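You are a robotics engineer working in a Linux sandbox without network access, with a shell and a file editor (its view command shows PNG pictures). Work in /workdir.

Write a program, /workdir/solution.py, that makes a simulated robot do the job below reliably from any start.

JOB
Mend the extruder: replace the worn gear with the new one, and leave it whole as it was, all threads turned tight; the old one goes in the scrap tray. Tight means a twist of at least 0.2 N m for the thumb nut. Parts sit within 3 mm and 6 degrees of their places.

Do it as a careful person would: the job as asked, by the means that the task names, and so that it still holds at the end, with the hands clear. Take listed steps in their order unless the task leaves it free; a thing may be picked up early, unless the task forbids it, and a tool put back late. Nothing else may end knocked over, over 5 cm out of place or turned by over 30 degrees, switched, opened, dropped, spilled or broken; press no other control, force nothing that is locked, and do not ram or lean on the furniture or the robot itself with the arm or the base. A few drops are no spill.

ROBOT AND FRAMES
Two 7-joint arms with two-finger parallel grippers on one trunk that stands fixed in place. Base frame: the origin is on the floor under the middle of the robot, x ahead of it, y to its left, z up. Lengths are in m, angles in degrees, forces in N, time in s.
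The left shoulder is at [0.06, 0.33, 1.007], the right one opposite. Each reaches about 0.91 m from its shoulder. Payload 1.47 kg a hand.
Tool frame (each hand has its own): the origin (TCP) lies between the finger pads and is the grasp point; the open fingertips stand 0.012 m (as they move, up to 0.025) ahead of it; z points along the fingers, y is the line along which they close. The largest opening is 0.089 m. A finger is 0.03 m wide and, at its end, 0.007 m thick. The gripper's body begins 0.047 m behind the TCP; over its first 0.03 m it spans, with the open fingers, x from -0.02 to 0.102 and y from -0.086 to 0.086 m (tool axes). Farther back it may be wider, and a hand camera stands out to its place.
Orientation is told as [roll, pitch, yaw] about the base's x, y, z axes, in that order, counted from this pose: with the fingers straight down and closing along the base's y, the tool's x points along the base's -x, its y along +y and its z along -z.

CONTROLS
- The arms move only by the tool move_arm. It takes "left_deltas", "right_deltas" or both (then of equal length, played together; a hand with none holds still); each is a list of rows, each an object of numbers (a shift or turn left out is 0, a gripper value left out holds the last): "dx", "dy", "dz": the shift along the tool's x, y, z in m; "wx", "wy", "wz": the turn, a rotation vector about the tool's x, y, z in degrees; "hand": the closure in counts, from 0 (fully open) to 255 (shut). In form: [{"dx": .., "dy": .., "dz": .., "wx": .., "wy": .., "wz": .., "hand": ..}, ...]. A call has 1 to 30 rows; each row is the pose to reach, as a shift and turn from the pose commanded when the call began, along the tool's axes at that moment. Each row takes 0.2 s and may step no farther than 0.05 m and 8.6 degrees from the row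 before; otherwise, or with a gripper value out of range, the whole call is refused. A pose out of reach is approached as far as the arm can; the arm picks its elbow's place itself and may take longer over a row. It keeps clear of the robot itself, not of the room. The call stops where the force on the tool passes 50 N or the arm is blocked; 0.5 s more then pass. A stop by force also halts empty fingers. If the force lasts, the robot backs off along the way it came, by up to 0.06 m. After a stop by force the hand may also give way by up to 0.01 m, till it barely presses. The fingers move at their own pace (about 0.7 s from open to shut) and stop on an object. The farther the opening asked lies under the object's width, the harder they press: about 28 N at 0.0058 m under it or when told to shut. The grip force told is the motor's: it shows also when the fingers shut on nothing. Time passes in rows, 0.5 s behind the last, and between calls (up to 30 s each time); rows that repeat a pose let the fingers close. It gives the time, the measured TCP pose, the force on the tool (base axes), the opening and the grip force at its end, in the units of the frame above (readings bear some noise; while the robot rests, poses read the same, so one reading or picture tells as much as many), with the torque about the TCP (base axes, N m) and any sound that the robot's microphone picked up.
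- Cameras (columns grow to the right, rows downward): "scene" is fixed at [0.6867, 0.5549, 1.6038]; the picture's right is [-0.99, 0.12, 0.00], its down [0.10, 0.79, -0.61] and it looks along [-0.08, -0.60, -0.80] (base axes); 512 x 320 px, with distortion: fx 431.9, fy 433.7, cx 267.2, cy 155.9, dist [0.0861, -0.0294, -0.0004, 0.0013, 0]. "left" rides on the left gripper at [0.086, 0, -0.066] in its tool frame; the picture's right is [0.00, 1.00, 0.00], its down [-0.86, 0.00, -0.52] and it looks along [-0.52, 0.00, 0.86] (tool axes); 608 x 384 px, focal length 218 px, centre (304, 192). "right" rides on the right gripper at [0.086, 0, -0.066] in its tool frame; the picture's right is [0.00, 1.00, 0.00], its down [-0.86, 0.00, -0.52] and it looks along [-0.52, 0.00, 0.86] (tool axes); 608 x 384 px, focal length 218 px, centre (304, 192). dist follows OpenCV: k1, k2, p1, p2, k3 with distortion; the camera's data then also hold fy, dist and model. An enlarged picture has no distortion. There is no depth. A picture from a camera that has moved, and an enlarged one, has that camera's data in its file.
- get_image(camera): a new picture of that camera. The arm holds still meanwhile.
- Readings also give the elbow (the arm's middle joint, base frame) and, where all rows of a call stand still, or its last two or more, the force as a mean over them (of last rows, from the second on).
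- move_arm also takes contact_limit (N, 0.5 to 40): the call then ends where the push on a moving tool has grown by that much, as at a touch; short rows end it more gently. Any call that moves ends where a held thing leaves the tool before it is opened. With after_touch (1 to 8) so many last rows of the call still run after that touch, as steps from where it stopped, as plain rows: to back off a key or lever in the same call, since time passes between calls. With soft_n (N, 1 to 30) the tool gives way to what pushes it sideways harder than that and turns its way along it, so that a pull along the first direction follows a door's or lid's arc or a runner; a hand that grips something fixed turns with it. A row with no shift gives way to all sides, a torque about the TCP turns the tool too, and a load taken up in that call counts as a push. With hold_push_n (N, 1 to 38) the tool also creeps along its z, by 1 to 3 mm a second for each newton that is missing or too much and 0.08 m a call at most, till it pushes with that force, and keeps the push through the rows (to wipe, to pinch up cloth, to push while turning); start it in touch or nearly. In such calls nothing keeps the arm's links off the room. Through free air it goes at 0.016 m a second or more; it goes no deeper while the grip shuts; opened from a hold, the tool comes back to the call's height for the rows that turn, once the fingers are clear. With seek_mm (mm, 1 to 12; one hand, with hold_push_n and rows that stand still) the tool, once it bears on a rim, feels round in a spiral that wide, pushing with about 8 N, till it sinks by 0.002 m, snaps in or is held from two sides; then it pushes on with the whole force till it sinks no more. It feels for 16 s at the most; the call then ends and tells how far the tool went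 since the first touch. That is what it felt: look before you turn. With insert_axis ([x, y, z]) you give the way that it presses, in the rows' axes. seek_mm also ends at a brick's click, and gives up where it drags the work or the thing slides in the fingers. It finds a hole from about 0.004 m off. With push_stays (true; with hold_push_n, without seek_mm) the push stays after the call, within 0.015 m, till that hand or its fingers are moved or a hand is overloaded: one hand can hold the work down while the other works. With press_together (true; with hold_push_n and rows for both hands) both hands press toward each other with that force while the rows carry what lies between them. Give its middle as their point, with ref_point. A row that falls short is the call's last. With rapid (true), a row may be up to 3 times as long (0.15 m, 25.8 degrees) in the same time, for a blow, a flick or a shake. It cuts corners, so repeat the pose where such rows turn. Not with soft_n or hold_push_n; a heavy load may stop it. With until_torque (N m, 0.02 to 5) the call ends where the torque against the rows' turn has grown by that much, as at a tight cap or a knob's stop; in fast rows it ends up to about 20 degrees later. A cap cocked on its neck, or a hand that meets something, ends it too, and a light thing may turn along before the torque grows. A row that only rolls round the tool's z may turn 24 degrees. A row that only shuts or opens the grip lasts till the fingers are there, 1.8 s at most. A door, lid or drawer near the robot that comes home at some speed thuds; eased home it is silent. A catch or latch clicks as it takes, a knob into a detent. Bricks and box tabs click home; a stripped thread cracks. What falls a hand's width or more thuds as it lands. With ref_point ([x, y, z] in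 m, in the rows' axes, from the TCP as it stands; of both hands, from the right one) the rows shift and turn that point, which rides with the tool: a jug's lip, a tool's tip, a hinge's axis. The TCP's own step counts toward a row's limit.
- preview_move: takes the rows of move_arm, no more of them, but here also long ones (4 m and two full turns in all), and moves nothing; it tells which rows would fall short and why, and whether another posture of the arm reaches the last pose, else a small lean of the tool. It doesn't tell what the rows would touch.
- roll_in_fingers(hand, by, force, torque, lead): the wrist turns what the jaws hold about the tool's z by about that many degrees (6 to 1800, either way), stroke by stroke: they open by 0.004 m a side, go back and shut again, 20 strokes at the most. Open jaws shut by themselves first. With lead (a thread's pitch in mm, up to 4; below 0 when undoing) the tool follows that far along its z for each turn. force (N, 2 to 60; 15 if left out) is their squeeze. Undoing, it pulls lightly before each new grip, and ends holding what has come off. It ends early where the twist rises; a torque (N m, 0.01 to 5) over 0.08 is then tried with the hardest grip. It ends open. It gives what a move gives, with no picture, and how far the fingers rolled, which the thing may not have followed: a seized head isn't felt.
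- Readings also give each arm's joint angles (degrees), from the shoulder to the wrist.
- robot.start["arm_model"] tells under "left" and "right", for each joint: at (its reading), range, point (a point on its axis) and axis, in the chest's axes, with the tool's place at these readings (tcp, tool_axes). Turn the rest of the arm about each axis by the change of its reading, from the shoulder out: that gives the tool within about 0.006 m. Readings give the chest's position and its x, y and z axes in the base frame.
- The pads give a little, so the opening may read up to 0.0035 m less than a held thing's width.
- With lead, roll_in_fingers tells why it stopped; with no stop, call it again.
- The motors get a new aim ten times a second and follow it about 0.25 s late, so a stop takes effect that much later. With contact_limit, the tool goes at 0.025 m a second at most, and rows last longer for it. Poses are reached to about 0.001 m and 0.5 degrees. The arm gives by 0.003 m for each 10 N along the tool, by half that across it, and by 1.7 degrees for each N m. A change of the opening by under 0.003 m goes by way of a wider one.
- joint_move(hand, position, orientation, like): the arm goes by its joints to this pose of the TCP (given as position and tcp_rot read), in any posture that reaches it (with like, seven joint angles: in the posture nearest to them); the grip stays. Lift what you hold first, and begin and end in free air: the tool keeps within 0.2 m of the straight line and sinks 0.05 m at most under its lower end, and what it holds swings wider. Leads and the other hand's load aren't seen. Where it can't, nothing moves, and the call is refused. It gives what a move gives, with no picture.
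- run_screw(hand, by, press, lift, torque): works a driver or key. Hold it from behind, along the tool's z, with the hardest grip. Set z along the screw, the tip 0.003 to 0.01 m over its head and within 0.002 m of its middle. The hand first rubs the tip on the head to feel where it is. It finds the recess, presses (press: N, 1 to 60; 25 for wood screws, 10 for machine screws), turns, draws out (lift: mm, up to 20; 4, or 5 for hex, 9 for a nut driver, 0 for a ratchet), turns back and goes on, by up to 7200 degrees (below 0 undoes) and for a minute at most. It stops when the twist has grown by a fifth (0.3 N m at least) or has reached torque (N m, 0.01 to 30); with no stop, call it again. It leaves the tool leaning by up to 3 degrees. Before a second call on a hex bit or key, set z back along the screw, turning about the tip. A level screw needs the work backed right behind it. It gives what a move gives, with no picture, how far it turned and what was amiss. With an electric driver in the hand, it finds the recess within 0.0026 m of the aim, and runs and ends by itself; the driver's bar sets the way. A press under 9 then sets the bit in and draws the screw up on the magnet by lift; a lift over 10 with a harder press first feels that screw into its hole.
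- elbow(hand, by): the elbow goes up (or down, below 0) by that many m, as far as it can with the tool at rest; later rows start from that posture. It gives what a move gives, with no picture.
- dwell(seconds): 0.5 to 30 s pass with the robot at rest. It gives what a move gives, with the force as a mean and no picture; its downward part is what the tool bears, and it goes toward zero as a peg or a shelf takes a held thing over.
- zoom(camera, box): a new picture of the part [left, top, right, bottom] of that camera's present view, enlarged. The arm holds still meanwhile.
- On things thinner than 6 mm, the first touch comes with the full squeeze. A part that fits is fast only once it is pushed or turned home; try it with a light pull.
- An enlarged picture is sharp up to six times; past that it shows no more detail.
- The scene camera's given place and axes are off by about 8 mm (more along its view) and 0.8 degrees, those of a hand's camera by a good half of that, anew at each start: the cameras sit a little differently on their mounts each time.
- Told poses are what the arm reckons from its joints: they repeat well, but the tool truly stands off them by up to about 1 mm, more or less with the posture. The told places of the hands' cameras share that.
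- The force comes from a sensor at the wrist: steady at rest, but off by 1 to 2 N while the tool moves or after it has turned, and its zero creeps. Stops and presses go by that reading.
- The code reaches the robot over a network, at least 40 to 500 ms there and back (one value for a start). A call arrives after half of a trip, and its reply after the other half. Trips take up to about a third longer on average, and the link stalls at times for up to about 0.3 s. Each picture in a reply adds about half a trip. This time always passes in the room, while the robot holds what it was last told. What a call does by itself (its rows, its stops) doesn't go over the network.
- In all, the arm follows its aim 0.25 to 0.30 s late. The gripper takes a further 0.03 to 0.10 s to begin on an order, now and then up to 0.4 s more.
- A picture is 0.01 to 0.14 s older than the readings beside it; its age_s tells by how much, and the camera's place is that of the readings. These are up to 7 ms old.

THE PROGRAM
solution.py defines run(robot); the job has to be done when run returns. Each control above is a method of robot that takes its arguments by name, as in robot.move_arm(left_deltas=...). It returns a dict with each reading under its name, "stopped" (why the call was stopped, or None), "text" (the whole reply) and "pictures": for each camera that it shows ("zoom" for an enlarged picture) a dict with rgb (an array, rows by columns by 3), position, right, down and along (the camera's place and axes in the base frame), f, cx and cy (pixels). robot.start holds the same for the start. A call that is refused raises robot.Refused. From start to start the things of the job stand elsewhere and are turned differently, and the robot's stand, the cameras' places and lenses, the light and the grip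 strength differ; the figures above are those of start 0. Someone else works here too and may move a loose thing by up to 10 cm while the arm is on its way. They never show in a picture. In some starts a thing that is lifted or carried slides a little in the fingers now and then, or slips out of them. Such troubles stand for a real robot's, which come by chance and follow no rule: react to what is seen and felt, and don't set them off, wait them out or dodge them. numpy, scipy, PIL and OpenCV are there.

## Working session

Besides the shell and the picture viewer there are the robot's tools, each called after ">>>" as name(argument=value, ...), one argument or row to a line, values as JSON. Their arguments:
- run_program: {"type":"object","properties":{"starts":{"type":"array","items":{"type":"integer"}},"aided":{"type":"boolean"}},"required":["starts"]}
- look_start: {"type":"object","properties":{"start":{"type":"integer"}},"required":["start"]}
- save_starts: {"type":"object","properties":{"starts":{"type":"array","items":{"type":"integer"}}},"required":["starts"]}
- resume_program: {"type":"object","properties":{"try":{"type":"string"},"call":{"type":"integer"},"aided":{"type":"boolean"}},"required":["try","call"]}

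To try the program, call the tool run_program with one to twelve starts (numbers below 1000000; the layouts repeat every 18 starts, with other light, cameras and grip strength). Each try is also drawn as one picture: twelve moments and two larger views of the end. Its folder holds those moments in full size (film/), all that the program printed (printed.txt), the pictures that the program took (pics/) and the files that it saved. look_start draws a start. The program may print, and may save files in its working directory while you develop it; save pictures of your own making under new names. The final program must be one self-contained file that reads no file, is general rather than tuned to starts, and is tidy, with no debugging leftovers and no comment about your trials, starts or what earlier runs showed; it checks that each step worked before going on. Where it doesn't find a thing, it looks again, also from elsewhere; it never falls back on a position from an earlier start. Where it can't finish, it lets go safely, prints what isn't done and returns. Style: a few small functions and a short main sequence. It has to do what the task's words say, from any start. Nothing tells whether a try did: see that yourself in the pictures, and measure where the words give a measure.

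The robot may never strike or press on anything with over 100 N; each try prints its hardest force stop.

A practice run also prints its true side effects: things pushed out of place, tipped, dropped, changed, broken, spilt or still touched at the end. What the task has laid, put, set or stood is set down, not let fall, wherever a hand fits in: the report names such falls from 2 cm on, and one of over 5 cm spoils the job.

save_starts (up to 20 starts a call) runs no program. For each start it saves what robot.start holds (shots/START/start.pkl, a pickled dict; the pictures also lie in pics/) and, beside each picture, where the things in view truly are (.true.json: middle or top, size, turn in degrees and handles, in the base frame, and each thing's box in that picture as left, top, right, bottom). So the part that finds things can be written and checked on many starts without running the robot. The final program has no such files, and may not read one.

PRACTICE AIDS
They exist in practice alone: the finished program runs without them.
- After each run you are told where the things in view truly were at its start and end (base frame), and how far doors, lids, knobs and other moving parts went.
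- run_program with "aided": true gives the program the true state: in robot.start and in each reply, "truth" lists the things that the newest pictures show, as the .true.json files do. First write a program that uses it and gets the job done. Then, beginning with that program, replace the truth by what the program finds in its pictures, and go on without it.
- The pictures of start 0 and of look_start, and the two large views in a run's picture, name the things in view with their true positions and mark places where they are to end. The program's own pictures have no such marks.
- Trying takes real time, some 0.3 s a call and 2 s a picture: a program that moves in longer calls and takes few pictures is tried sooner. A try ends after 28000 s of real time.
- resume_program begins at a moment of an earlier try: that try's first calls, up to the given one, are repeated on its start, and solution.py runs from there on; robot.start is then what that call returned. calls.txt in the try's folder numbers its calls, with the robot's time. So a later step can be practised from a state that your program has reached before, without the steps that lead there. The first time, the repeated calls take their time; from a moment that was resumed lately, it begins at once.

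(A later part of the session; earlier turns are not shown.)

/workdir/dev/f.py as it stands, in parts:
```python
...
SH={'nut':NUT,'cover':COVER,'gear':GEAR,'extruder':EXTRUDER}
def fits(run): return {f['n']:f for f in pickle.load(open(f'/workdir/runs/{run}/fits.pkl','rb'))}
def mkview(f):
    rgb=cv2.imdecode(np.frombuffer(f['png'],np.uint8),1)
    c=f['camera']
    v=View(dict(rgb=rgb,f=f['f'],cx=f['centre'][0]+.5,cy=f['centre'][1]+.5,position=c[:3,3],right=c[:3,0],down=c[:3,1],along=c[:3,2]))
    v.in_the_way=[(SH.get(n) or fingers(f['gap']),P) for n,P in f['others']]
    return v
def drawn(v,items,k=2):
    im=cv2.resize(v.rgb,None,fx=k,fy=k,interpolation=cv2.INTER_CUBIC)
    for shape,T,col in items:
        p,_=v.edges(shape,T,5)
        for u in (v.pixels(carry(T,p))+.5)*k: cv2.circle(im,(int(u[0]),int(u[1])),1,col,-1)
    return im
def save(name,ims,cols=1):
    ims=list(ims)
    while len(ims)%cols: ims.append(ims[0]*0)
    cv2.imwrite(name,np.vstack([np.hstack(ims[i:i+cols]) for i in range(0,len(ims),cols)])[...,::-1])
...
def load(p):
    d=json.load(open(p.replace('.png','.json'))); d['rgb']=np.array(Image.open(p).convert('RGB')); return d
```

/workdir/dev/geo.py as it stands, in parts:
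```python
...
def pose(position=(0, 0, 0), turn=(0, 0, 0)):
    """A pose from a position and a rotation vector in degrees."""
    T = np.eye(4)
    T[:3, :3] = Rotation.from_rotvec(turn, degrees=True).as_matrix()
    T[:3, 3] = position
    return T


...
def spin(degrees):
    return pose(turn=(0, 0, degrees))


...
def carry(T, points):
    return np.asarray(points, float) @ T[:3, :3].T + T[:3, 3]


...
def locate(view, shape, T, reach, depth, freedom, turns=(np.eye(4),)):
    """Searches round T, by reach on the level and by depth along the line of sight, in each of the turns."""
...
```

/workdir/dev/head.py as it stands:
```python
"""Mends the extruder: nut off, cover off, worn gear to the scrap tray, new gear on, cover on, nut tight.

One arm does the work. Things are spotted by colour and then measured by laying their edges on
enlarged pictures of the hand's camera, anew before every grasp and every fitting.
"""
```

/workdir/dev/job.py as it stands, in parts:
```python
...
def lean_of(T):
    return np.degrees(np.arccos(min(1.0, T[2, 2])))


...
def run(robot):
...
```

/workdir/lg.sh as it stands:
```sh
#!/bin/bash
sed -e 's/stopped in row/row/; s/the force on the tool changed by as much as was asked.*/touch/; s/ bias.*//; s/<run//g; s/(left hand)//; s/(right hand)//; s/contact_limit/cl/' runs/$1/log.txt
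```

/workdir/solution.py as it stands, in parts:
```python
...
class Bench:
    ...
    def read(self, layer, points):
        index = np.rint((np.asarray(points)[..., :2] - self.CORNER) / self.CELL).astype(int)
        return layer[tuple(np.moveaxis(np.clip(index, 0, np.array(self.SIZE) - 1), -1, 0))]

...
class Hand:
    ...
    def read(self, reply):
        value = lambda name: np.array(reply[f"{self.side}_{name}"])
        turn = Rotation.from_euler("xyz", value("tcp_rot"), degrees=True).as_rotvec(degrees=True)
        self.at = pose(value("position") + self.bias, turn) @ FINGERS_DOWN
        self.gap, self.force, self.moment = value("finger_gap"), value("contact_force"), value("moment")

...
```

```bash
cd /workdir; for s in 7 8 9 15 6 11; do echo "=== $s"; ./lg.sh 009_start$s | grep -n -B3 -A1 "^TROUBLE" | grep -v "^--" | grep -v Mishap | cut -c1-400 | head -n 16; done
```

```text
=== 7
152-  #159 t264 feel<lower<lift<take n7 h {'cl': 5} p[302.9 119.9 782.1] r[0.0, 0.2, -90.1] F[-0.2, 0.0, -0.6] Mz0.0 gap52.0
153-FIT #160 cover sight_held<lift<take<line_up share 0.83 at [303.6 119.9 761.1] yaw -90.2 lean 0.9 moved [-0.   0.3 -0.7] intool [-0. -0. 20.] true ([0.302, 0.12, 0.762], -91.0, 0) cpu 0.8
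154-  #161 t267 travel<line_up<fit n3 h  p[302.4 119.2 895.5] r[0.2, 0.0, -90.2] F[0.2, 0.2, -0.2] Mz0.0 gap0.0 STOP row 3 : the held thing left the tool; the commanded pose is now the measured one !heard: thud
155:TROUBLE a move was cut short (row 3 : the held thing left the tool; the commanded pose is now the measured one) {'new gear': ([0.439, 0.07, 0.81], -56.0, 0), 'gear cover': ([0.312, 0.119, 0.744], -74.0, 0), 'thumb nut': ([0.358, -0.021, 0.747], -106.0, 0), 'worn gear': ([0.467, -0.066, 0.754], -106.0, 0), 'extruder': ([0.439, 0.07, 0.788], -90.0, 0), 'spares tray': ([0.468, 0.205, 0.745], -90.
157-  #162 t269 feel<lower<back_off<attempt n7 h {'cl': 10} p[303.1 119.1 925.7] r[0.2, 0.0, -90.2] F[0.1, 0.2, -0.3] Mz0.0 gap0.0
158-  #163 t270 travel<line_up<fit n4 h  p[440.5  70.1 896.2] r[0.2, 1.1, -90.0] F[0.0, 0.2, 0.0] Mz0.0 gap0.0
159-  #164 t272 feel<travel<line_up<fit n4 h {'cl': 8} p[440.4  69.9 879.7] r[0.2, 1.0, -90.0] F[0.0, -0.2, 0.2] Mz0.01 gap0.0
160:TROUBLE the cover has slipped out of the fingers {'new gear': ([0.439, 0.07, 0.81], -56.0, 0), 'gear cover': ([0.312, 0.119, 0.744], -74.0, 0), 'thumb nut': ([0.358, -0.021, 0.747], -106.0, 0), 'worn gear': ([0.467, -0.066, 0.754], -106.0, 0), 'extruder': ([0.439, 0.07, 0.788], -90.0, 0), 'spares tray': ([0.468, 0.205, 0.745], -90.0, 0), 'folded blue t-shirt': ([0.371, 0.405, 0.75], -91.0, 0),
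=== 8
92-FIT #96 cover sight_held<lift<take<lay_aside share 0.70 at [641.   20.4 842.8] yaw -135.8 lean 1.5 moved [-0.1 -0.3 -0. ] intool [-0.5  0.1 19.9] true ([0.642, 0.022, 0.844], -136.0, 0) cpu 1.0
93-  #97 t171 travel<set_down<lay_aside n1 h  p[642.4  21.5 894.8] r[-0.3, 0.1, -135.8] F[0.1, -0.1, -0.5] Mz-0.01 gap51.9
94-  #98 t173 travel<set_down<lay_aside n4 h  p[484.2   4.8 895.3] r[0.0, 1.7, -134.9] F[0.0, -0.3, -0.2] Mz0.0 gap0.0 STOP row 4 : the held thing left the tool; the commanded pose is now the measured one
95:TROUBLE a move was cut short (row 4 : the held thing left the tool; the commanded pose is now the measured one) {'new gear': ([0.613, 0.13, 0.75], -24.0, 0), 'gear cover': ([0.496, -0.007, 0.744], -148.0, 0), 'thumb nut': ([0.536, 0.08, 0.747], -119.0, 0), 'worn gear': ([0.642, 0.022, 0.81], -136.0, 0), 'scrap tray': ([0.568, -0.094, 0.749], -135.0, 0), 'extruder': ([0.642, 0.022, 0.788], -136.
=== 9
114-  #121 t227 travel<set_down<scrap_worn_gear n1 h  p[535.8 -13.8 895.4] r[-0.1, 0.1, -155.1] F[-0.2, 0.1, 0.0] Mz0.01 gap17.7
115-  #122 t229 travel<set_down<scrap_worn_gear n4 h  p[ 461.6 -129.8  894. ] r[-0.2, 0.4, -155.1] F[0.3, 0.4, -0.1] Mz0.0 gap0.0 !heard: thud
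116-  #123 t230 feel<travel<set_down<scrap_worn_ge n18 h {'cl': 8} p[ 461.9 -129.   894.8] r[-0.1, 0.2, -155.1] F[0.0, -0.1, -0.2] Mz0.0 gap0.0 STOP row 1 : the held thing left the tool; the commanded pose is now the measured one
117:TROUBLE the hand met something on its way down {'new gear': ([0.392, 0.019, 0.75], -80.0, 0), 'gear cover': ([0.52, 0.133, 0.744], -120.0, 0), 'thumb nut': ([0.452, 0.072, 0.747], -119.0, 0), 'worn gear': ([0.437, -0.099, 0.754], -89.0, 180), 'scrap tray': ([0.461, -0.129, 0.749], -135.0, 0), 'extruder': ([0.536, -0.013, 0.788], -135.0, 0), 'extruder leaflet': ([0.742, -0.148, 0.873], -141.0, 
119-  #124 t232 feel<lower<back_off<attempt n7 h {'cl': 10} p[ 461.3 -129.3  924.6] r[-0.1, 0.3, -155.1] F[-0.1, -0.2, 0.2] Mz-0.02 gap0.0
120-  #125 t233 travel<overviews<find_tray n2 h  p[ 461.  -129.3  989.3] r[-0.1, 0.3, -155.1] F[0.0, 0.0, -0.1] Mz0.0 gap0.0
121-  #126 t236 travel<overviews<find_tray n8 h  p[535.  -13.3 989.7] r[-0.2, 0.2, -96.2] F[0.1, -0.3, -0.4] Mz0.0 gap0.0
122:TROUBLE the worn gear has slipped out of the fingers {'new gear': ([0.392, 0.019, 0.75], -80.0, 0), 'gear cover': ([0.52, 0.133, 0.744], -120.0, 0), 'thumb nut': ([0.452, 0.072, 0.747], -119.0, 0), 'worn gear': ([0.437, -0.099, 0.754], -89.0, 180), 'scrap tray': ([0.461, -0.129, 0.749], -135.0, 0), 'extruder': ([0.536, -0.013, 0.788], -135.0, 0), 'extruder leaflet': ([0.742, -0.148, 0.873], -1
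143-FIT #152 gear find<hover<approach share 0.20 at [ 511.  -148.1  723.4] yaw 0.0 lean 0.0 moved [ 14.3 -14.7 -26.9] intool [  11.2 -138.4  266.3] true ([0.437, -0.099, 0.754], -89.0, 180) cpu 0.2
144-FIT #153 gear find<hover<approach share 0.50 at [439.6 -88.1 786.8] yaw 0.0 lean 0.0 moved [ 1.3  9.1 36.5] intool [ 88.6 -86.3 203. ] true ([0.437, -0.099, 0.754], -89.0, 180) cpu 0.2
145-FIT #154 gear find<hover<approach share 0.20 at [ 479.1 -179.6  723.8] yaw 0.0 lean 0.0 moved [  0.4 -26.5 -26.5] intool [  39.4 -173.2  265.7] true ([0.437, -0.099, 0.754], -89.0, 180) cpu 0.2
146:TROUBLE the worn gear is nowhere to be seen {'new gear': ([0.392, 0.019, 0.75], -80.0, 0), 'gear cover': ([0.52, 0.133, 0.744], -120.0, 0), 'thumb nut': ([0.452, 0.072, 0.747], -119.0, 0), 'worn gear': ([0.437, -0.099, 0.754], -89.0, 180), 'scrap tray': ([0.461, -0.129, 0.749], -135.0, 0), 'extruder': ([0.536, -0.013, 0.788], -135.0, 0), 'extruder leaflet': ([0.742, -0.148, 0.873], -141.0, 0),
167-FIT #180 gear find<hover<approach share 0.51 at [439.2 -89.  785.5] yaw 0.0 lean 0.0 moved [ 1.2  8.9 35.2] intool [ 87.5 -87.8 204.1] true ([0.437, -0.099, 0.754], -89.0, 180) cpu 0.2
168-FIT #181 gear find<hover<approach share 0.14 at [ 473.5 -169.9  736.8] yaw 0.0 lean 0.0 moved [ -5.  -16.5 -13.5] intool [  44.5 -164.6  252.5] true ([0.437, -0.099, 0.754], -89.0, 180) cpu 0.2
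169-FIT #182 gear find<hover<approach share 0.22 at [691.2 177.5 738.6] yaw 0.0 lean 0.0 moved [ 16.4  19.7 -11.7] intool [-132.8  205.   252.7] true ([0.392, 0.019, 0.75], -80.0, 0) cpu 0.1
170:TROUBLE the worn gear is nowhere to be seen {'new gear': ([0.392, 0.019, 0.75], -80.0, 0), 'gear cover': ([0.52, 0.133, 0.744], -120.0, 0), 'thumb nut': ([0.452, 0.072, 0.747], -119.0, 0), 'worn gear': ([0.437, -0.099, 0.754], -89.0, 180), 'scrap tray': ([0.461, -0.129, 0.749], -135.0, 0), 'extruder': ([0.536, -0.013, 0.788], -135.0, 0), 'extruder leaflet': ([0.742, -0.148, 0.873], -141.0, 0),
=== 15
131-  #138 t266 travel<set_down<lay_aside n3 h  p[734.  -17.9 893.7] r[0.3, -19.8, 20.0] F[0.2, 0.2, -0.5] Mz-0.01 gap17.7
132-  #139 t269 travel<set_down<lay_aside n5 h  p[637.  136.  895.4] r[0.3, -19.5, 34.9] F[0.1, 0.0, -0.4] Mz0.0 gap17.7
133-  #140 t274 feel<travel<set_down<lay_aside n20 h {'cl': 8} p[636.3 136.1 806.7] r[0.3, -19.5, 34.9] F[-0.2, 0.7, -0.2] Mz-0.03 gap0.0 STOP row 20 : the held thing left the tool; the commanded pose is now the measured one
134:TROUBLE the hand met something on its way down {'new gear': ([0.643, 0.14, 0.75], 81.0, 0), 'gear cover': ([0.496, 0.021, 0.744], -135.0, 0), 'thumb nut': ([0.574, 0.121, 0.747], -135.0, 0), 'worn gear': ([0.569, -0.094, 0.754], -150.0, 0), 'extruder': ([0.642, 0.022, 0.788], -135.0, 0), 'scrap tray': ([0.568, -0.094, 0.749], -135.0, 0), 'spares tray': ([0.759, 0.097, 0.745], -135.0, 0), 'extr
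137-  #142 t278 travel<set_down<lay_aside n2 h  p[635.  137.  894.5] r[0.3, -19.5, 34.9] F[0.2, 0.5, 0.2] Mz-0.01 gap0.0
138-  #143 t279 travel<set_down<lay_aside n1 h  p[634.7 136.8 894.8] r[0.3, -19.5, 34.9] F[-0.2, -0.1, 0.3] Mz0.0 gap0.0
139-  #144 t284 feel<travel<set_down<lay_aside n20 h {'cl': 8} p[634.8 136.1 798.6] r[0.3, -19.5, 34.9] F[0.0, 0.2, -0.1] Mz0.0 gap0.0
140:TROUBLE the new gear has slipped out of the fingers {'new gear': ([0.643, 0.14, 0.75], 81.0, 0), 'gear cover': ([0.496, 0.021, 0.744], -135.0, 0), 'thumb nut': ([0.574, 0.121, 0.747], -135.0, 0), 'worn gear': ([0.569, -0.094, 0.754], -150.0, 0), 'extruder': ([0.642, 0.022, 0.788], -135.0, 0), 'scrap tray': ([0.568, -0.094, 0.749], -135.0, 0), 'spares tray': ([0.759, 0.097, 0.745], -135.0, 0), 
161-FIT #165 extruder sight_extruder<line_up<fit share 0.83 at [641.1  21.7 799.3] yaw -135.0 lean 0.0 moved [-0.1  0.1  0. ] intool [-0.1  0.5 57.6] true ([0.642, 0.022, 0.788], -135.0, 0) cpu 0.8
162-FIT #166 gear sight_held<line_up<fit<<lambda> share 0.71 at [641.1  21.1 831.3] yaw 4.8 lean 0.2 moved [-0. -0.  0.] intool [ 0.2  0.  26. ] true ([0.643, 0.022, 0.832], 86.0, 0) cpu 1.2
163-  #167 t323 feel<lower<fit n9 h {'cl': 6} p[642.7  22.  852.9] r[0.0, -0.1, 24.9] F[-0.7, 0.4, -0.5] Mz0.0 gap18.0 STOP row 5 : touch
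164:TROUBLE the new gear did not go down onto its seat {'new gear': ([0.643, 0.022, 0.827], 86.0, 0), 'gear cover': ([0.496, 0.021, 0.744], -135.0, 0), 'thumb nut': ([0.574, 0.121, 0.747], -135.0, 0), 'worn gear': ([0.569, -0.094, 0.754], -150.0, 0), 'extruder': ([0.642, 0.022, 0.788], -135.0, 0), 'scrap tray': ([0.568, -0.094, 0.749], -135.0, 0), 'spares tray': ([0.759, 0.097, 0.745], -135.0, 0),
207-  #209 t396 feel<approach<take<line_up n6 h {'cl': 5} p[573.2 120.9 768.5] r[0.3, 0.4, 55.0] F[-0.2, 0.5, 0.0] Mz0.01 gap38.9
208-  #210 t397 grip<close_on<take<line_up<start_n n2 h255  p[573.3 120.6 767.9] r[0.1, 0.3, 55.0] F[-0.4, -0.1, -0.1] Mz0.0 gap0.0
209-  #211 t399 grip<close_on<take<line_up<start_n n2 h142  p[573.3 120.6 767.9] r[0.1, 0.3, 55.0] F[-0.4, -0.1, -0.1] Mz0.0 gap38.9
210:TROUBLE the fingers did not close on the thumb nut {'new gear': ([0.643, 0.022, 0.81], 87.0, 0), 'gear cover': ([0.643, 0.022, 0.826], -135.0, 0), 'thumb nut': ([0.666, 0.146, 0.747], -133.0, 0), 'worn gear': ([0.569, -0.094, 0.754], -150.0, 0), 'extruder': ([0.642, 0.022, 0.788], -135.0, 0), 'scrap tray': ([0.568, -0.094, 0.749], -135.0, 0), 'spares tray': ([0.759, 0.097, 0.745], -135.0, 0), 
=== 6
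160-FIT #167 extruder sight_extruder<line_up<fit share 0.84 at [571.9 -49.3 799.3] yaw -135.1 lean 0.0 moved [0.3 0.2 0. ] intool [-1.9  0.1 63.7] true ([0.571, -0.048, 0.788], -135.0, 0) cpu 0.8
161-FIT #168 cover sight_held<line_up<fit<<lambda> share 0.79 at [571.8 -49.1 842.9] yaw -135.1 lean 0.3 moved [-0.1 -0.  -0.1] intool [-0.9 -0.  20.3] true ([0.572, -0.047, 0.845], -135.0, 1) cpu 0.9
162-  #169 t300 feel<lower<fit n7 h {'cl': 6} p[571.4 -49.  856.6] r[0.0, 1.4, -135.2] F[-0.8, -0.6, -0.5] Mz-0.02 gap51.9 STOP row 4 : touch
163:TROUBLE the cover did not go down onto its seat {'new gear': ([0.572, -0.048, 0.81], -67.0, 0), 'gear cover': ([0.572, -0.048, 0.838], -135.0, 1), 'thumb nut': ([0.464, 0.006, 0.747], -120.0, 0), 'worn gear': ([0.498, -0.165, 0.754], -151.0, 0), 'scrap tray': ([0.497, -0.165, 0.749], -135.0, 0), 'extruder': ([0.571, -0.048, 0.788], -135.0, 0), 'extruder leaflet': ([0.762, -0.181, 0.873], -135.
=== 11
131-  #138 t231 feel<lower<lift<take n8 h {'cl': 5} p[738.7  53.6 795.8] r[0.1, -9.9, 9.9] F[0.1, 0.2, 0.0] Mz-0.01 gap0.0 STOP row 8 : the held thing left the tool; the commanded pose is now the measured one
132-  #139 t233 grip<let_go<lift<take<line_up n2 h163  p[738.8  53.4 796.3] r[0.1, -9.9, 9.9] F[0.0, 0.1, 0.1] Mz-0.01 gap31.9
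133-  #140 t234 rise<let_go<lift n3 h  p[738.4  53.8 826.5] r[0.1, -9.9, 9.9] F[0.1, 0.1, 0.0] Mz0.0 gap31.9
134:TROUBLE the new gear did not come away {'new gear': ([0.744, 0.056, 0.75], 85.0, 0), 'gear cover': ([0.428, 0.033, 0.744], -150.0, 0), 'thumb nut': ([0.516, 0.129, 0.747], -134.0, 0), 'worn gear': ([0.498, -0.094, 0.754], -166.0, 0), 'extruder': ([0.572, 0.023, 0.788], -135.0, 0), 'spares tray': ([0.689, 0.095, 0.745], -136.0, 0), 'scrap tray': ([0.497, -0.094, 0.749], -135.0, 0), 'folded blue
```

```bash
cd /workdir; ls -l --time-style=full-iso runs/009_start4/solution.py runs/009_start*/log.txt | cut -c30-
cat > /tmp/a.py <<'E'
exec(open('/workdir/dev/f.py').read())
F=fits('009_start9'); G=fits('009_start4')
ims=[]
for f in (F[153],F[180],G[88],G[91]):
    v=mkview(f); ims.append(drawn(v,[(SH[f['name']],f['R'],(255,0,255))],1))
save('/tmp/o.png',ims,2)
E
python3 /tmp/a.py; python3 - <<'E'
import pickle
s=pickle.load(open('/workdir/shots/0/start.pkl','rb'))
print(s['arm_model']['left']['range'])
E
ls shots | head -30
```

```text
7 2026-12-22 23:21:02.607703002 +0000 runs/009_start10/log.txt
7 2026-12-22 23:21:30.512343142 +0000 runs/009_start11/log.txt
0 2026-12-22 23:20:44.989139122 +0000 runs/009_start12/log.txt
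1 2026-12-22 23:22:39.791698638 +0000 runs/009_start13/log.txt
8 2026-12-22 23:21:18.143702305 +0000 runs/009_start14/log.txt
9 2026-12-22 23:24:31.377285491 +0000 runs/009_start15/log.txt
6 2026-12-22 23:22:06.983801940 +0000 runs/009_start3/log.txt
8 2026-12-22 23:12:54.643724916 +0000 runs/009_start4/log.txt
8 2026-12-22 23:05:50.966274859 +0000 runs/009_start4/solution.py
3 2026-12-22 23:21:49.648631245 +0000 runs/009_start6/log.txt
5 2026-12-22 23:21:34.319701578 +0000 runs/009_start7/log.txt
7 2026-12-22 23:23:01.122569266 +0000 runs/009_start8/log.txt
4 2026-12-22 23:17:26.627712702 +0000 runs/009_start9/log.txt
[[-175.0, 175.0], [-116.0, 118.0], [-175.0, 175.0], [-3.0, 181.0], [-175.0, 175.0], [-95.0, 178.0], [-175.0, 175.0]]
0
1
10
11
12
13
14
15
16
17
2
3
4
5
6
7
8
9
```

View /tmp/o.png

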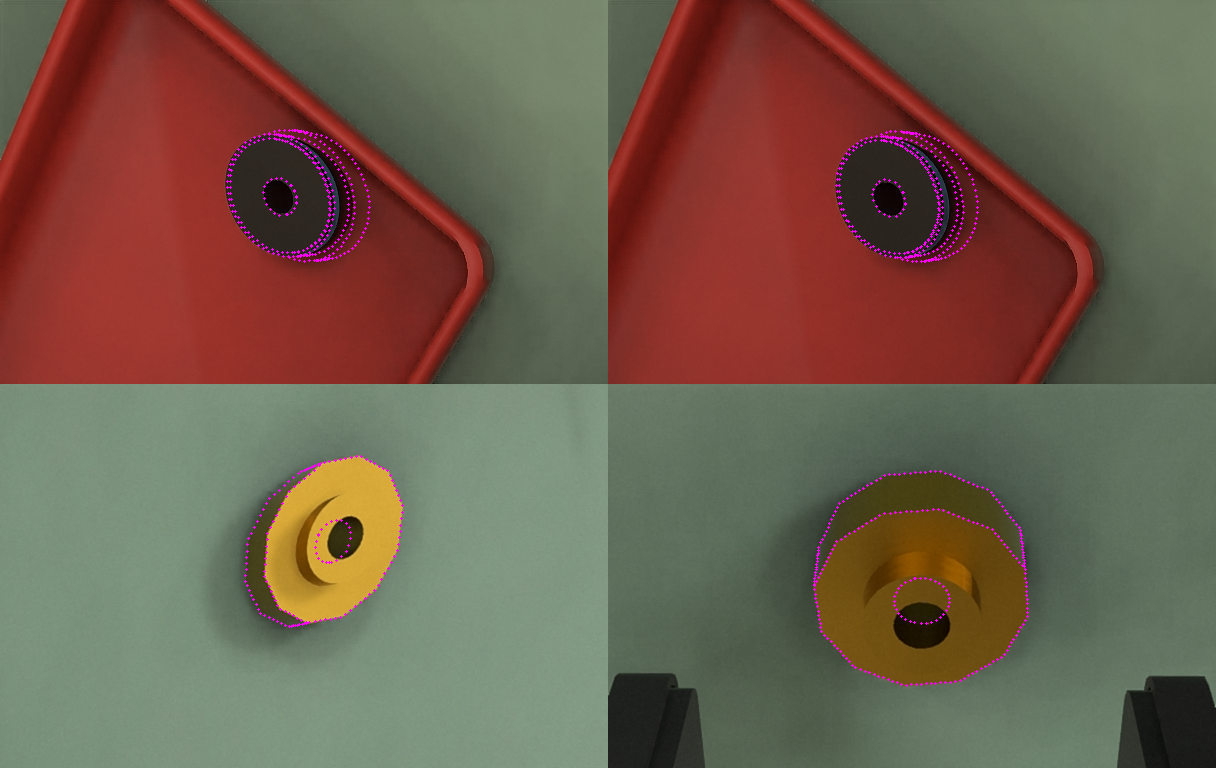

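```bash
cd /workdir; cat > shares.py <<'E'
import sys,re,glob,collections,numpy as np
d=collections.defaultdict(list)
for p in glob.glob(f'/workdir/runs/{sys.argv[1]}_*/log.txt'):
    for l in open(p):
        m=re.match(r'FIT #(\d+) (\w+) (\S+) share ([\d.]+)',l)
        if m: d[(m[2],'<'.join(m[3].split('<')[:3]))].append((float(m[4]),p.split('/')[-2][9:],m[1]))
for k,v in sorted(d.items()):
    v.sort(); print(k,len(v),'median',v[len(v)//2][0],'low',v[:3])
E
python3 shares.py 009; for s in 3 7 10 11 13 14; do echo == $s; ./lg.sh 009_start$s | grep "tighten_nut\|tighten" | grep -v FIT | tail -n 5 | head -n 4| cut -c1-210; done
```

```text
('cover', 'find<hover<approach') 6 median 0.94 low [(0.93, '7', '171'), (0.94, '7', '172'), (0.94, '8', '107')]
('cover', 'sight<hover<approach') 14 median 0.94 low [(0.2, '8', '103'), (0.23, '7', '175'), (0.86, '6', '155')]
('cover', 'sight<set_down<lay_aside') 11 median 0.91 low [(0.82, '14', '106'), (0.82, '6', '107'), (0.86, '9', '108')]
('cover', 'sight<sight_seated<check_seated') 10 median 0.88 low [(0.83, '13', '172'), (0.83, '3', '173'), (0.84, '8', '225')]
('cover', 'sight<sight_seated<hover') 11 median 0.85 low [(0.83, '8', '91'), (0.84, '3', '91'), (0.84, '7', '90')]
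('cover', 'sight_held<lift<take') 23 median 0.83 low [(0.7, '8', '96'), (0.75, '7', '95'), (0.76, '15', '95')]
('cover', 'sight_held<line_up<fit') 25 median 0.82 low [(0.72, '8', '219'), (0.75, '8', '216'), (0.76, '11', '186')]
('cover', 'sight_held<set_down<lay_aside') 11 median 0.83 low [(0.74, '9', '103'), (0.79, '12', '101'), (0.81, '6', '102')]
('extruder', 'find_extruder<survey<attempt') 12 median 0.78 low [(0.62, '7', '7'), (0.71, '12', '7'), (0.72, '4', '7')]
('extruder', 'sight_extruder<line_up<fit') 47 median 0.83 low [(0.72, '10', '166'), (0.74, '11', '188'), (0.74, '11', '191')]
('extruder', 'sight_extruder<line_up<start_nut') 20 median 0.8 low [(0.7, '3', '187'), (0.72, '3', '190'), (0.76, '11', '210')]
('extruder', 'sight_extruder<sight_seated<check_seated') 30 median 0.84 low [(0.74, '11', '196'), (0.75, '6', '260'), (0.76, '8', '303')]
('extruder', 'sight_extruder<sight_seated<hover') 46 median 0.84 low [(0.76, '11', '91'), (0.78, '10', '89'), (0.79, '14', '19')]
('fingers', 'calibrate<survey<attempt') 12 median 0.92 low [(0.86, '10', '4'), (0.88, '11', '4'), (0.89, '8', '4')]
('gear', 'find<hover<approach') 55 median 0.22 low [(0.12, '9', '144'), (0.13, '9', '148'), (0.13, '9', '232')]
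('gear', 'find<survey<attempt') 17 median 0.83 low [(0.27, '9', '14'), (0.34, '14', '12'), (0.35, '3', '12')]
('gear', 'sight<hover<approach') 15 median 0.79 low [(0.0, '8', '152'), (0.19, '11', '146'), (0.75, '11', '134')]
('gear', 'sight<set_down<lay_aside') 1 median 0.85 low [(0.85, '8', '174')]
('gear', 'sight<set_down<scrap_worn_gear') 10 median 0.8 low [(0.73, '13', '128'), (0.76, '12', '128'), (0.76, '15', '128')]
('gear', 'sight<sight_seated<check_seated') 10 median 0.83 low [(0.75, '13', '150'), (0.76, '11', '172'), (0.77, '15', '181')]
('gear', 'sight<sight_seated<hover') 11 median 0.71 low [(0.67, '7', '113'), (0.67, '8', '133'), (0.69, '11', '115')]
('gear', 'sight_held<lift<take') 23 median 0.71 low [(0.64, '15', '137'), (0.64, '8', '138'), (0.66, '12', '118')]
('gear', 'sight_held<line_up<fit') 22 median 0.74 low [(0.7, '15', '163'), (0.7, '15', '173'), (0.71, '15', '166')]
('gear', 'sight_held<set_down<lay_aside') 1 median 0.93 low [(0.93, '8', '169')]
('gear', 'sight_held<set_down<scrap_worn_gear') 10 median 0.75 low [(0.72, '15', '123'), (0.73, '7', '123'), (0.74, '6', '124')]
('nut', 'find<hover<approach') 2 median 0.99 low [(0.76, '4', '88'), (0.99, '15', '221')]
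('nut', 'sight<hover<approach') 16 median 0.93 low [(0.0, '15', '217'), (0.8, '4', '99'), (0.81, '4', '107')]
('nut', 'sight<regrip_nut<tighten_nut') 70 median 0.99 low [(0.93, '11', '230'), (0.93, '11', '242'), (0.93, '11', '248')]
('nut', 'sight<regrip_nut<undo_nut') 96 median 0.99 low [(0.93, '11', '22'), (0.93, '8', '70'), (0.93, '9', '52')]
('nut', 'sight<set_down<lay_aside') 11 median 0.98 low [(0.95, '10', '85'), (0.97, '11', '87'), (0.97, '13', '85')]
('nut', 'sight<sight_seated<check_seated') 10 median 0.99 low [(0.95, '11', '268'), (0.96, '3', '252'), (0.96, '8', '304')]
('nut', 'sight<sight_seated<hover') 24 median 0.98 low [(0.94, '13', '17'), (0.96, '11', '14'), (0.96, '11', '17')]
('nut', 'sight_held<lift<take') 10 median 0.93 low [(0.9, '15', '229'), (0.9, '3', '182'), (0.9, '8', '234')]
('nut', 'sight_held<lift<undo_nut') 12 median 0.97 low [(0.91, '12', '76'), (0.95, '10', '75'), (0.95, '14', '76')]
('nut', 'sight_held<line_up<start_nut') 20 median 0.93 low [(0.9, '15', '234'), (0.9, '15', '237'), (0.9, '3', '188')]
('nut', 'sight_held<set_down<lay_aside') 11 median 0.97 low [(0.92, '12', '81'), (0.96, '10', '80'), (0.96, '15', '80')]
== 3
  #246 t475 grip<close_on<regrip_nut<tighten_n n2 h255  p[672.   27.8 858.7] r[-0.3, -0.1, -71.4] F[-0.2, 1.2, 0.5] Mz0.0 gap24.0
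  #247 t476 rise<tighten_nut<screw_on_nut n1 h  p[672.   27.8 858.7] r[-0.3, -0.1, -71.4] F[-2.4, 1.9, 5.8] Mz0.02 gap24.0
  #248 t480 roll<turn_nut<tighten_nut<screw_on n15 h {'until_torque': 0.27999999999999997} p[671.7  27.6 858.5] r[0.1, 0.0, -103.6] F[0.4, 0.1, 0.2] Mz-0.18 gap24.0 STOP row 12 : the torque grew by the amount a
  #249 t481 grip<tighten_nut<screw_on_nut<atte n2 h142  p[671.7  27.6 858.5] r[0.1, 0.0, -103.4] F[0.0, -0.1, -0.2] Mz0.0 gap39.2
== 7
  #274 t474 grip<close_on<regrip_nut<tighten_n n2 h255  p[456.9  95.1 859.4] r[-0.3, 0.1, -75.4] F[0.9, -0.1, -0.4] Mz0.0 gap24.0
  #275 t475 rise<tighten_nut<screw_on_nut n1 h  p[456.9  95.1 859.4] r[-0.3, 0.1, -75.4] F[-2.9, 1.9, 7.8] Mz0.01 gap24.0
  #276 t479 roll<turn_nut<tighten_nut<screw_on n15 h {'until_torque': 0.29} p[457.   95.1 859.1] r[-0.3, 0.1, -103.5] F[0.6, 0.3, 0.3] Mz-0.09 gap24.0 STOP row 10 : the torque grew by the amount asked; the comm
  #277 t480 grip<tighten_nut<screw_on_nut<atte n2 h142  p[456.9  95.1 859.1] r[-0.3, 0.1, -103.0] F[0.1, 0.4, 0.0] Mz0.01 gap39.2
== 10
  #244 t424 grip<close_on<regrip_nut<tighten_n n2 h255  p[456.5  95.5 858.8] r[-0.3, 0.0, -75.5] F[1.7, 0.5, 0.1] Mz-0.02 gap24.0
  #245 t425 rise<tighten_nut<screw_on_nut n1 h  p[456.5  95.5 858.8] r[-0.3, 0.0, -75.5] F[-3.5, 3.3, 10.1] Mz0.0 gap24.0
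  #246 t429 roll<turn_nut<tighten_nut<screw_on n15 h {'until_torque': 0.3} p[456.   95.1 858.8] r[-0.4, 0.2, -112.6] F[1.4, 0.4, 0.1] Mz-0.12 gap24.0 STOP row 13 : the torque grew by the amount asked; the comma
  #247 t431 grip<tighten_nut<screw_on_nut<atte n2 h142  p[456.   95.1 858.8] r[-0.4, 0.2, -112.1] F[-0.2, 0.3, 0.1] Mz0.0 gap39.1
== 11
  #262 t445 grip<close_on<regrip_nut<tighten_n n2 h255  p[601.5  26.2 858.5] r[-0.3, 0.1, -74.2] F[-0.3, -0.1, 0.1] Mz-0.02 gap23.9
  #263 t446 rise<tighten_nut<screw_on_nut n1 h  p[601.6  26.2 858.5] r[-0.3, 0.1, -74.2] F[-3.0, 0.8, 6.5] Mz-0.01 gap23.9
  #264 t449 roll<turn_nut<tighten_nut<screw_on n15 h {'until_torque': 0.31} p[601.4  26.1 858.4] r[-0.2, 0.2, -101.0] F[0.0, 0.8, 0.3] Mz-0.09 gap23.9 STOP row 10 : the torque grew by the amount asked; the comm
  #265 t450 grip<tighten_nut<screw_on_nut<atte n2 h142  p[601.4  26.1 858.4] r[-0.2, 0.1, -100.9] F[0.1, 0.2, 0.2] Mz0.0 gap39.1
== 13
  #245 t498 grip<close_on<regrip_nut<tighten_n n2 h255  p[565.3  -7.1 857.3] r[0.1, 0.0, -78.0] F[-0.2, 0.1, 0.1] Mz0.0 gap24.0
  #246 t499 rise<tighten_nut<screw_on_nut n1 h  p[565.3  -7.1 857.3] r[0.1, 0.0, -78.0] F[-3.0, 1.2, 6.5] Mz-0.01 gap24.0
  #247 t504 roll<turn_nut<tighten_nut<screw_on n15 h {'until_torque': 0.31} p[565.5  -7.2 857.3] r[0.1, -0.2, -111.9] F[-0.5, 0.6, 0.3] Mz-0.15 gap24.0 STOP row 12 : the torque grew by the amount asked; the com
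  #248 t505 grip<tighten_nut<screw_on_nut<atte n2 h142  p[565.5  -7.1 857.3] r[0.1, -0.2, -111.8] F[0.0, 0.1, -0.1] Mz-0.01 gap39.2
== 14
  #245 t427 rise<tighten_nut<screw_on_nut n1 h  p[564.9 -78.9 858.7] r[-0.3, 0.2, -18.3] F[-3.8, -3.1, 8.3] Mz0.0 gap24.0
  #246 t431 roll<turn_nut<tighten_nut<screw_on n15 h {'until_torque': 0.3} p[565.2 -78.4 858.8] r[-0.4, 0.1, -63.1] F[-3.1, -3.9, 5.9] Mz0.13 gap24.0
  #247 t432 roll<turn_nut<tighten_nut<screw_on n15 h {'until_torque': 0.16999999999999998} p[565.2 -78.3 858.7] r[-0.2, 0.1, -72.5] F[-0.4, -0.9, 0.2] Mz-0.07 gap24.0 STOP row 4 : the torque grew by the amount 
  #248 t434 grip<tighten_nut<screw_on_nut<atte n2 h142  p[565.3 -78.3 858.7] r[-0.2, 0.1, -72.5] F[0.1, -0.1, -0.2] Mz-0.01 gap39.0
```

```bash
cd /workdir; python3 - <<'E'
from PIL import Image
import glob
fs=sorted(glob.glob('runs/009_start4/film/*.png'))
a=[Image.open(fs[k]).convert('RGB') for k in (2,8,10,11)]
print(a[0].size)
w,h=a[0].size
o=Image.new('RGB',(2*w,2*h))
for k,i in enumerate(a): o.paste(i,((k%2)*w,(k//2)*h))
o.save('/tmp/o.png')
E
```

```text
(640, 400)
```

View /tmp/o.png

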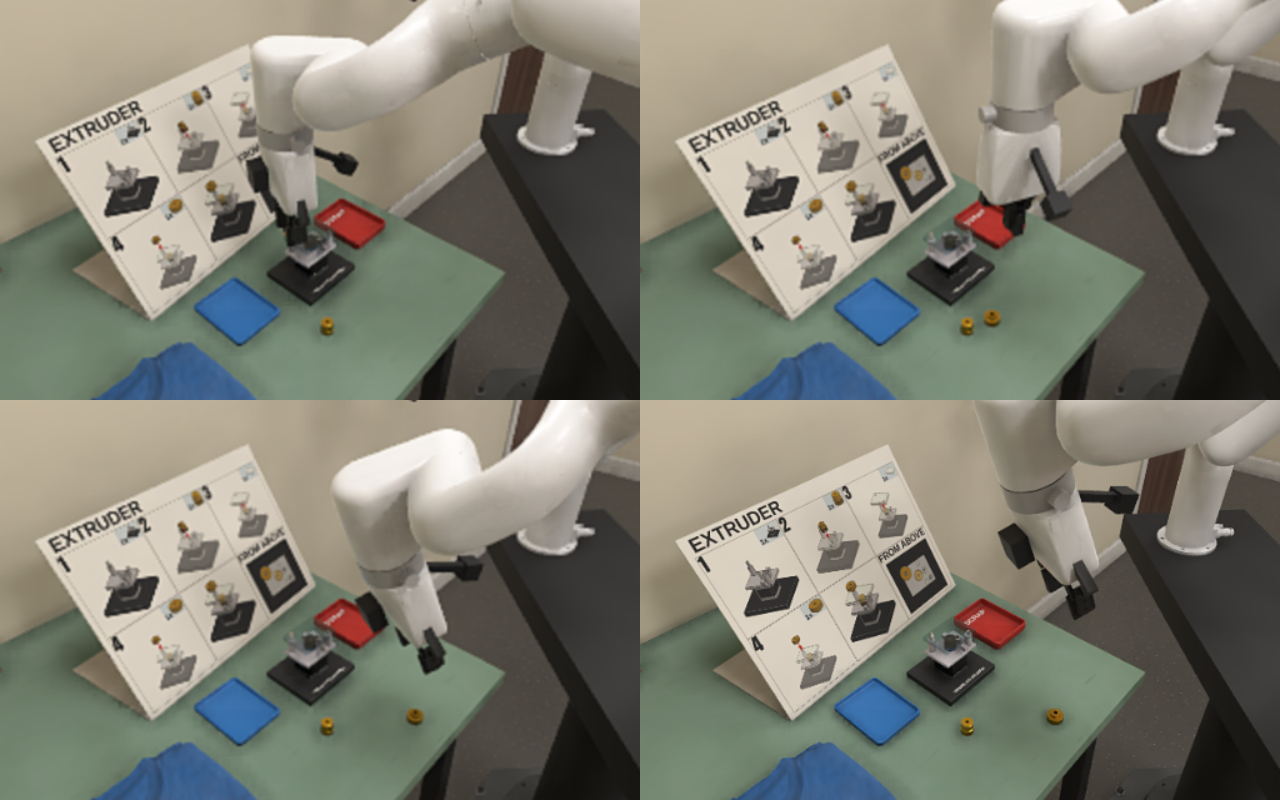

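```bash
cd /workdir; cat > /tmp/a.py <<'E'
exec(open('/workdir/dev/f.py').read())
import collections
d=collections.defaultdict(list)
for p in sorted(glob.glob('/workdir/runs/009_*')):
    F=fits(p.split('/')[-1])
    for f in F.values():
        if f['share']>.6 and f['true'] and f['name'] in('nut','gear','cover') and (f['who'].startswith(('find','sight<hover','sight<set_down'))):
            ex=[P for n,P in f['others'] if n=='extruder'][0]
            dist=np.linalg.norm(f['R'][:3,3]-f['camera'][:3,3])
            e=(f['R'][2,3]-f['true'][0][2])*1000
            bench=(ex[2,3]-.8)*1000 if 'survey' not in f['who'] else 0
            d[f['name'],f['who'][:14]].append((round(e-bench,1),int(dist*1000)))
for k,v in d.items(): print(k,[(float(a),b) for a,b in v])
E
python3 /tmp/a.py
```

```text
('gear', 'find<survey<at') [(-0.7, 355), (-1.5, 392), (2.9, 319), (-3.3, 371), (-0.0, 416), (-0.0, 357), (-0.3, 377), (1.1, 348), (-2.2, 367), (1.0, 353), (0.2, 337), (1.1, 346)]
('nut', 'sight<set_down') [(0.3, 143), (0.0, 133), (0.5, 145), (0.4, 139), (-0.2, 142), (0.2, 145), (0.5, 151), (0.5, 145), (0.3, 149), (0.6, 156), (-0.0, 147)]
('cover', 'sight<set_down') [(-0.7, 143), (-0.6, 133), (-0.5, 144), (-0.3, 139), (-0.0, 141), (-0.4, 146), (-0.1, 150), (-0.2, 145), (-0.4, 149), (-0.3, 159), (-0.6, 147)]
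('gear', 'sight<set_down') [(0.2, 149), (0.7, 138), (0.5, 149), (0.5, 145), (0.3, 148), (0.1, 150), (0.4, 155), (0.5, 149), (0.3, 154), (0.2, 159), (1.0, 168)]
('gear', 'sight<hover<ap') [(0.5, 157), (0.5, 138), (0.4, 142), (1.0, 158), (0.2, 151), (0.6, 157), (-0.3, 148), (-0.1, 158), (0.0, 167), (-0.3, 162), (0.3, 163), (0.3, 176), (0.1, 169)]
('cover', 'sight<hover<ap') [(-1.2, 151), (-0.3, 141), (-0.2, 151), (-0.3, 147), (-0.4, 149), (-0.2, 152), (-0.0, 156), (-0.2, 152), (-0.6, 157), (-0.9, 154), (-0.2, 169), (-0.1, 163)]
('nut', 'sight<hover<ap') [(0.2, 152), (0.6, 141), (0.4, 153), (0.1, 148), (0.2, 149), (0.0, 154), (0.4, 152), (0.2, 158), (-5.1, 161), (-5.1, 168), (-5.2, 169), (-5.2, 169), (0.7, 153), (-0.1, 157), (0.8, 164)]
('gear', 'find<hover<app') [(-1.1, 357), (1.1, 343), (0.4, 347)]
('nut', 'find<hover<app') [(-0.9, 373), (-3.8, 349)]
('cover', 'find<hover<app') [(-3.4, 327), (-3.3, 327), (-2.0, 379), (-1.8, 378), (0.3, 378), (0.4, 378)]
```

```bash
cd /workdir; cp -r dev dev_009; cat > /tmp/a.py <<'E'
exec(open('/workdir/dev/f.py').read())
import collections,time
from multiprocessing import Pool
TILTS={'nut':(0,180,90,45),'gear':(0,180,90),'cover':(0,180,15)}
def job(run):
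    F=fits(run); out=[]
    for f in F.values():
        if f['true'] and f['name'] in TILTS and (f['who'].startswith(('find','sight<hover','sight<set_down'))) and np.linalg.norm(f['R'][:2,3]-f['true'][0][:2])<.02:
            res=[]; t0=time.process_time()
            corners=np.concatenate([p.starts for p in SH[f['name']]])
            for tilt in TILTS[f['name']]:
                v=mkview(f)
                spins={'nut':(-10,0,10),'gear':(0,),'cover':(-10,-5,0,5,10)}[f['name']]
                azs=(0,) if tilt%180==0 else range(0,360,15 if tilt>20 else 45)
                turns=[spin(a)@pose(turn=(0,tilt,0))@spin(s-a) for a in azs for s in spins]
                R,share=locate(v,SH[f['name']],f['guess'],f['reach'],f['depth'],(2,2,2,1.5,1.5,2*(f['name']!='gear')),turns)
                low=carry(R,corners)[:,2].min()-.7395
                off=min(abs(low),abs(low-.004)) if f['true'][0][2]>.752 else abs(low)
                pen=15*max(0,off/np.linalg.norm(R[:3,3]-v.eye)-.007)
                res.append(f"{share:.2f}/{share-pen:5.2f} l{lean_of(R):3.0f}")
            out.append(f"{f['name']:5} {f['who'][:10]} {run[9:]:2} #{f['n']:3} true{f['true'][2]:3} old {f['share']:.2f} | "+' | '.join(res)+f" cpu{time.process_time()-t0:.1f}")
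    return out
runs=[p.split('/')[-1] for p in sorted(glob.glob('/workdir/runs/009_*'))]
with Pool(6) as P: L=sorted(sum(P.map(job,runs),[]))
open('/tmp/L.txt','w').write('\n'.join(L))
E
nproc; OMP_NUM_THREADS=1 OPENBLAS_NUM_THREADS=1 python3 /tmp/a.py; awk 'NR%3==0 || /true180/' /tmp/L.txt | awk '!(/ 9  #/ && NR%4)' | cut -c1-150
```

```text
2
cover find<hover 7  #179 true  0 old 0.96 | 0.96/ 0.96 l  0 | 0.79/ 0.79 l180 | 0.96/ 0.96 l  1 cpu2.6
cover find<hover 8  #108 true  0 old 0.94 | 0.94/ 0.94 l  1 | 0.77/ 0.77 l180 | 0.89/ 0.67 l  3 cpu2.9
cover sight<hove 12 #154 true  0 old 0.97 | 0.97/ 0.97 l  0 | 0.79/ 0.79 l180 | 0.62/ 0.52 l 12 cpu3.0
cover sight<hove 15 #185 true  0 old 0.96 | 0.97/ 0.97 l  0 | 0.78/ 0.78 l180 | 0.61/ 0.40 l 12 cpu3.3
cover sight<hove 7  #155 true  0 old 0.92 | 0.92/ 0.92 l  1 | 0.81/ 0.81 l179 | 0.62/ 0.41 l 13 cpu3.4
cover sight<hove 8  #111 true  0 old 0.88 | 0.85/ 0.69 l  2 | 0.74/ 0.58 l178 | 0.72/-0.44 l 12 cpu4.3
cover sight<set_ 11 #107 true  0 old 0.95 | 0.94/ 0.94 l  0 | 0.78/ 0.78 l180 | 0.67/-0.41 l  7 cpu6.8
cover sight<set_ 14 #106 true  0 old 0.82 | 0.81/ 0.81 l  0 | 0.67/ 0.38 l177 | 0.59/ 0.09 l 12 cpu3.0
cover sight<set_ 6  #107 true  0 old 0.82 | 0.83/ 0.82 l  1 | 0.71/ 0.17 l176 | 0.62/-0.07 l 13 cpu3.3
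gear  find<hover 8  #156 true  0 old 0.92 | 0.91/ 0.91 l  0 | 0.73/ 0.24 l173 | 0.41/-0.61 l 91 cpu1.4
gear  find<hover 9  #134 true180 old 0.44 | 0.56/ 0.20 l  7 | 0.97/ 0.97 l180 | 0.58/ 0.58 l 89 cpu0.9
gear  find<hover 9  #153 true180 old 0.50 | 0.62/-0.75 l  9 | 0.93/ 0.93 l180 | 0.46/-0.71 l 88 cpu1.1
gear  find<hover 9  #174 true180 old 0.50 | 0.57/-0.88 l  9 | 0.99/ 0.99 l174 | 0.36/-0.18 l 91 cpu1.2
gear  find<hover 9  #197 true180 old 0.45 | 0.65/-0.30 l  9 | 0.91/ 0.91 l180 | 0.55/ 0.55 l 89 cpu1.0
gear  find<hover 9  #221 true180 old 0.53 | 0.65/-0.28 l  5 | 0.95/ 0.95 l180 | 0.57/ 0.57 l 88 cpu1.0
gear  find<surve 10 # 11 true  0 old 0.86 | 0.87/ 0.87 l  1 | 0.78/ 0.37 l173 | 0.56/ 0.10 l 92 cpu1.1
gear  find<surve 13 # 11 true  0 old 0.79 | 0.78/ 0.78 l  0 | 0.65/ 0.65 l174 | 0.59/ 0.30 l 92 cpu1.1
gear  find<surve 3  # 11 true  0 old 0.86 | 0.88/ 0.88 l  0 | 0.75/ 0.75 l174 | 0.64/ 0.64 l 92 cpu0.9
gear  find<surve 7  # 11 true  0 old 0.84 | 0.92/ 0.92 l  1 | 0.75/ 0.30 l173 | 0.59/ 0.08 l 92 cpu0.9
gear  sight<hove 10 #132 true  0 old 0.78 | 0.79/ 0.79 l  0 | 0.73/-0.30 l179 | 0.40/ 0.23 l 94 cpu2.1
gear  sight<hove 11 #153 true  0 old 0.75 | 0.75/ 0.75 l  0 | 0.70/-0.17 l180 | 0.45/-0.41 l 91 cpu2.0
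gear  sight<hove 14 #132 true  0 old 0.86 | 0.87/ 0.82 l  0 | 0.84/-0.20 l179 | 0.49/-0.64 l 90 cpu1.9
gear  sight<hove 3  #133 true  0 old 0.87 | 0.87/ 0.87 l  0 | 0.85/-0.04 l179 | 0.46/ 0.24 l 93 cpu1.5
gear  sight<hove 8  #159 true  0 old 0.88 | 0.89/ 0.89 l  0 | 0.64/ 0.02 l176 | 0.47/-0.93 l 85 cpu1.8
gear  sight<set_ 11 #130 true  0 old 0.77 | 0.78/ 0.76 l  0 | 0.75/ 0.22 l179 | 0.42/-0.13 l 92 cpu1.9
gear  sight<set_ 14 #128 true  0 old 0.82 | 0.82/ 0.78 l  0 | 0.79/ 0.29 l179 | 0.51/-0.06 l 91 cpu1.9
gear  sight<set_ 6  #129 true  0 old 0.85 | 0.83/ 0.83 l  1 | 0.78/ 0.18 l180 | 0.53/-0.16 l 91 cpu1.8
gear  sight<set_ 8  #174 true  0 old 0.85 | 0.88/ 0.88 l  0 | 0.82/ 0.08 l180 | 0.34/-0.66 l 89 cpu1.4
nut   find<hover 4  # 88 true180 old 0.76 | 0.79/ 0.76 l  1 | 0.84/ 0.84 l180 | 0.30/-0.01 l 92 | 0.59/ 0.46 l 48 cpu3.7
nut   sight<hove 10 #176 true  0 old 0.93 | 0.93/ 0.93 l  0 | 0.52/ 0.08 l180 | 0.39/-0.18 l 89 | 0.30/-0.80 l 46 cpu6.4
nut   sight<hove 13 #176 true  0 old 0.93 | 0.93/ 0.93 l  0 | 0.57/ 0.22 l180 | 0.42/-0.23 l 87 | 0.46/-0.78 l 41 cpu6.8
nut   sight<hove 15 #224 true  0 old 0.96 | 0.96/ 0.96 l  0 | 0.54/ 0.13 l180 | 0.39/-0.60 l 90 | 0.50/ 0.38 l 41 cpu5.9
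nut   sight<hove 4  # 91 true180 old 0.83 | 0.83/ 0.54 l  0 | 0.86/ 0.86 l180 | 0.40/-0.56 l 89 | 0.61/ 0.16 l 40 cpu5.4
nut   sight<hove 4  # 99 true180 old 0.80 | 0.82/ 0.55 l  0 | 0.92/ 0.92 l180 | 0.28/-0.22 l 91 | 0.38/-0.31 l 43 cpu5.0
nut   sight<hove 4  #107 true180 old 0.81 | 0.82/ 0.54 l  1 | 0.90/ 0.90 l180 | 0.28/-0.25 l 91 | 0.51/ 0.10 l 46 cpu5.1
nut   sight<hove 4  #115 true180 old 0.81 | 0.81/ 0.54 l  0 | 0.93/ 0.93 l180 | 0.29/-0.18 l 92 | 0.43/-0.89 l 47 cpu5.6
nut   sight<hove 6  #186 true  0 old 0.91 | 0.93/ 0.93 l  1 | 0.54/ 0.13 l179 | 0.40/-0.49 l 91 | 0.47/ 0.40 l 41 cpu6.4
nut   sight<set_ 10 # 85 true  0 old 0.95 | 0.95/ 0.95 l  0 | 0.55/ 0.05 l180 | 0.39/-0.54 l 91 | 0.49/ 0.38 l 41 cpu6.0
nut   sight<set_ 13 # 85 true  0 old 0.97 | 0.97/ 0.97 l  0 | 0.59/ 0.17 l180 | 0.41/-0.59 l 91 | 0.54/ 0.28 l 42 cpu6.8
nut   sight<set_ 3  # 86 true  0 old 0.99 | 0.99/ 0.99 l  0 | 0.58/ 0.14 l180 | 0.40/-0.27 l 91 | 0.51/ 0.40 l 41 cpu6.3
nut   sight<set_ 8  # 86 true  0 old 0.99 | 0.99/ 0.99 l  1 | 0.57/ 0.21 l179 | 0.38/-0.33 l 90 | 0.39/-0.91 l 40 cpu6.1
```

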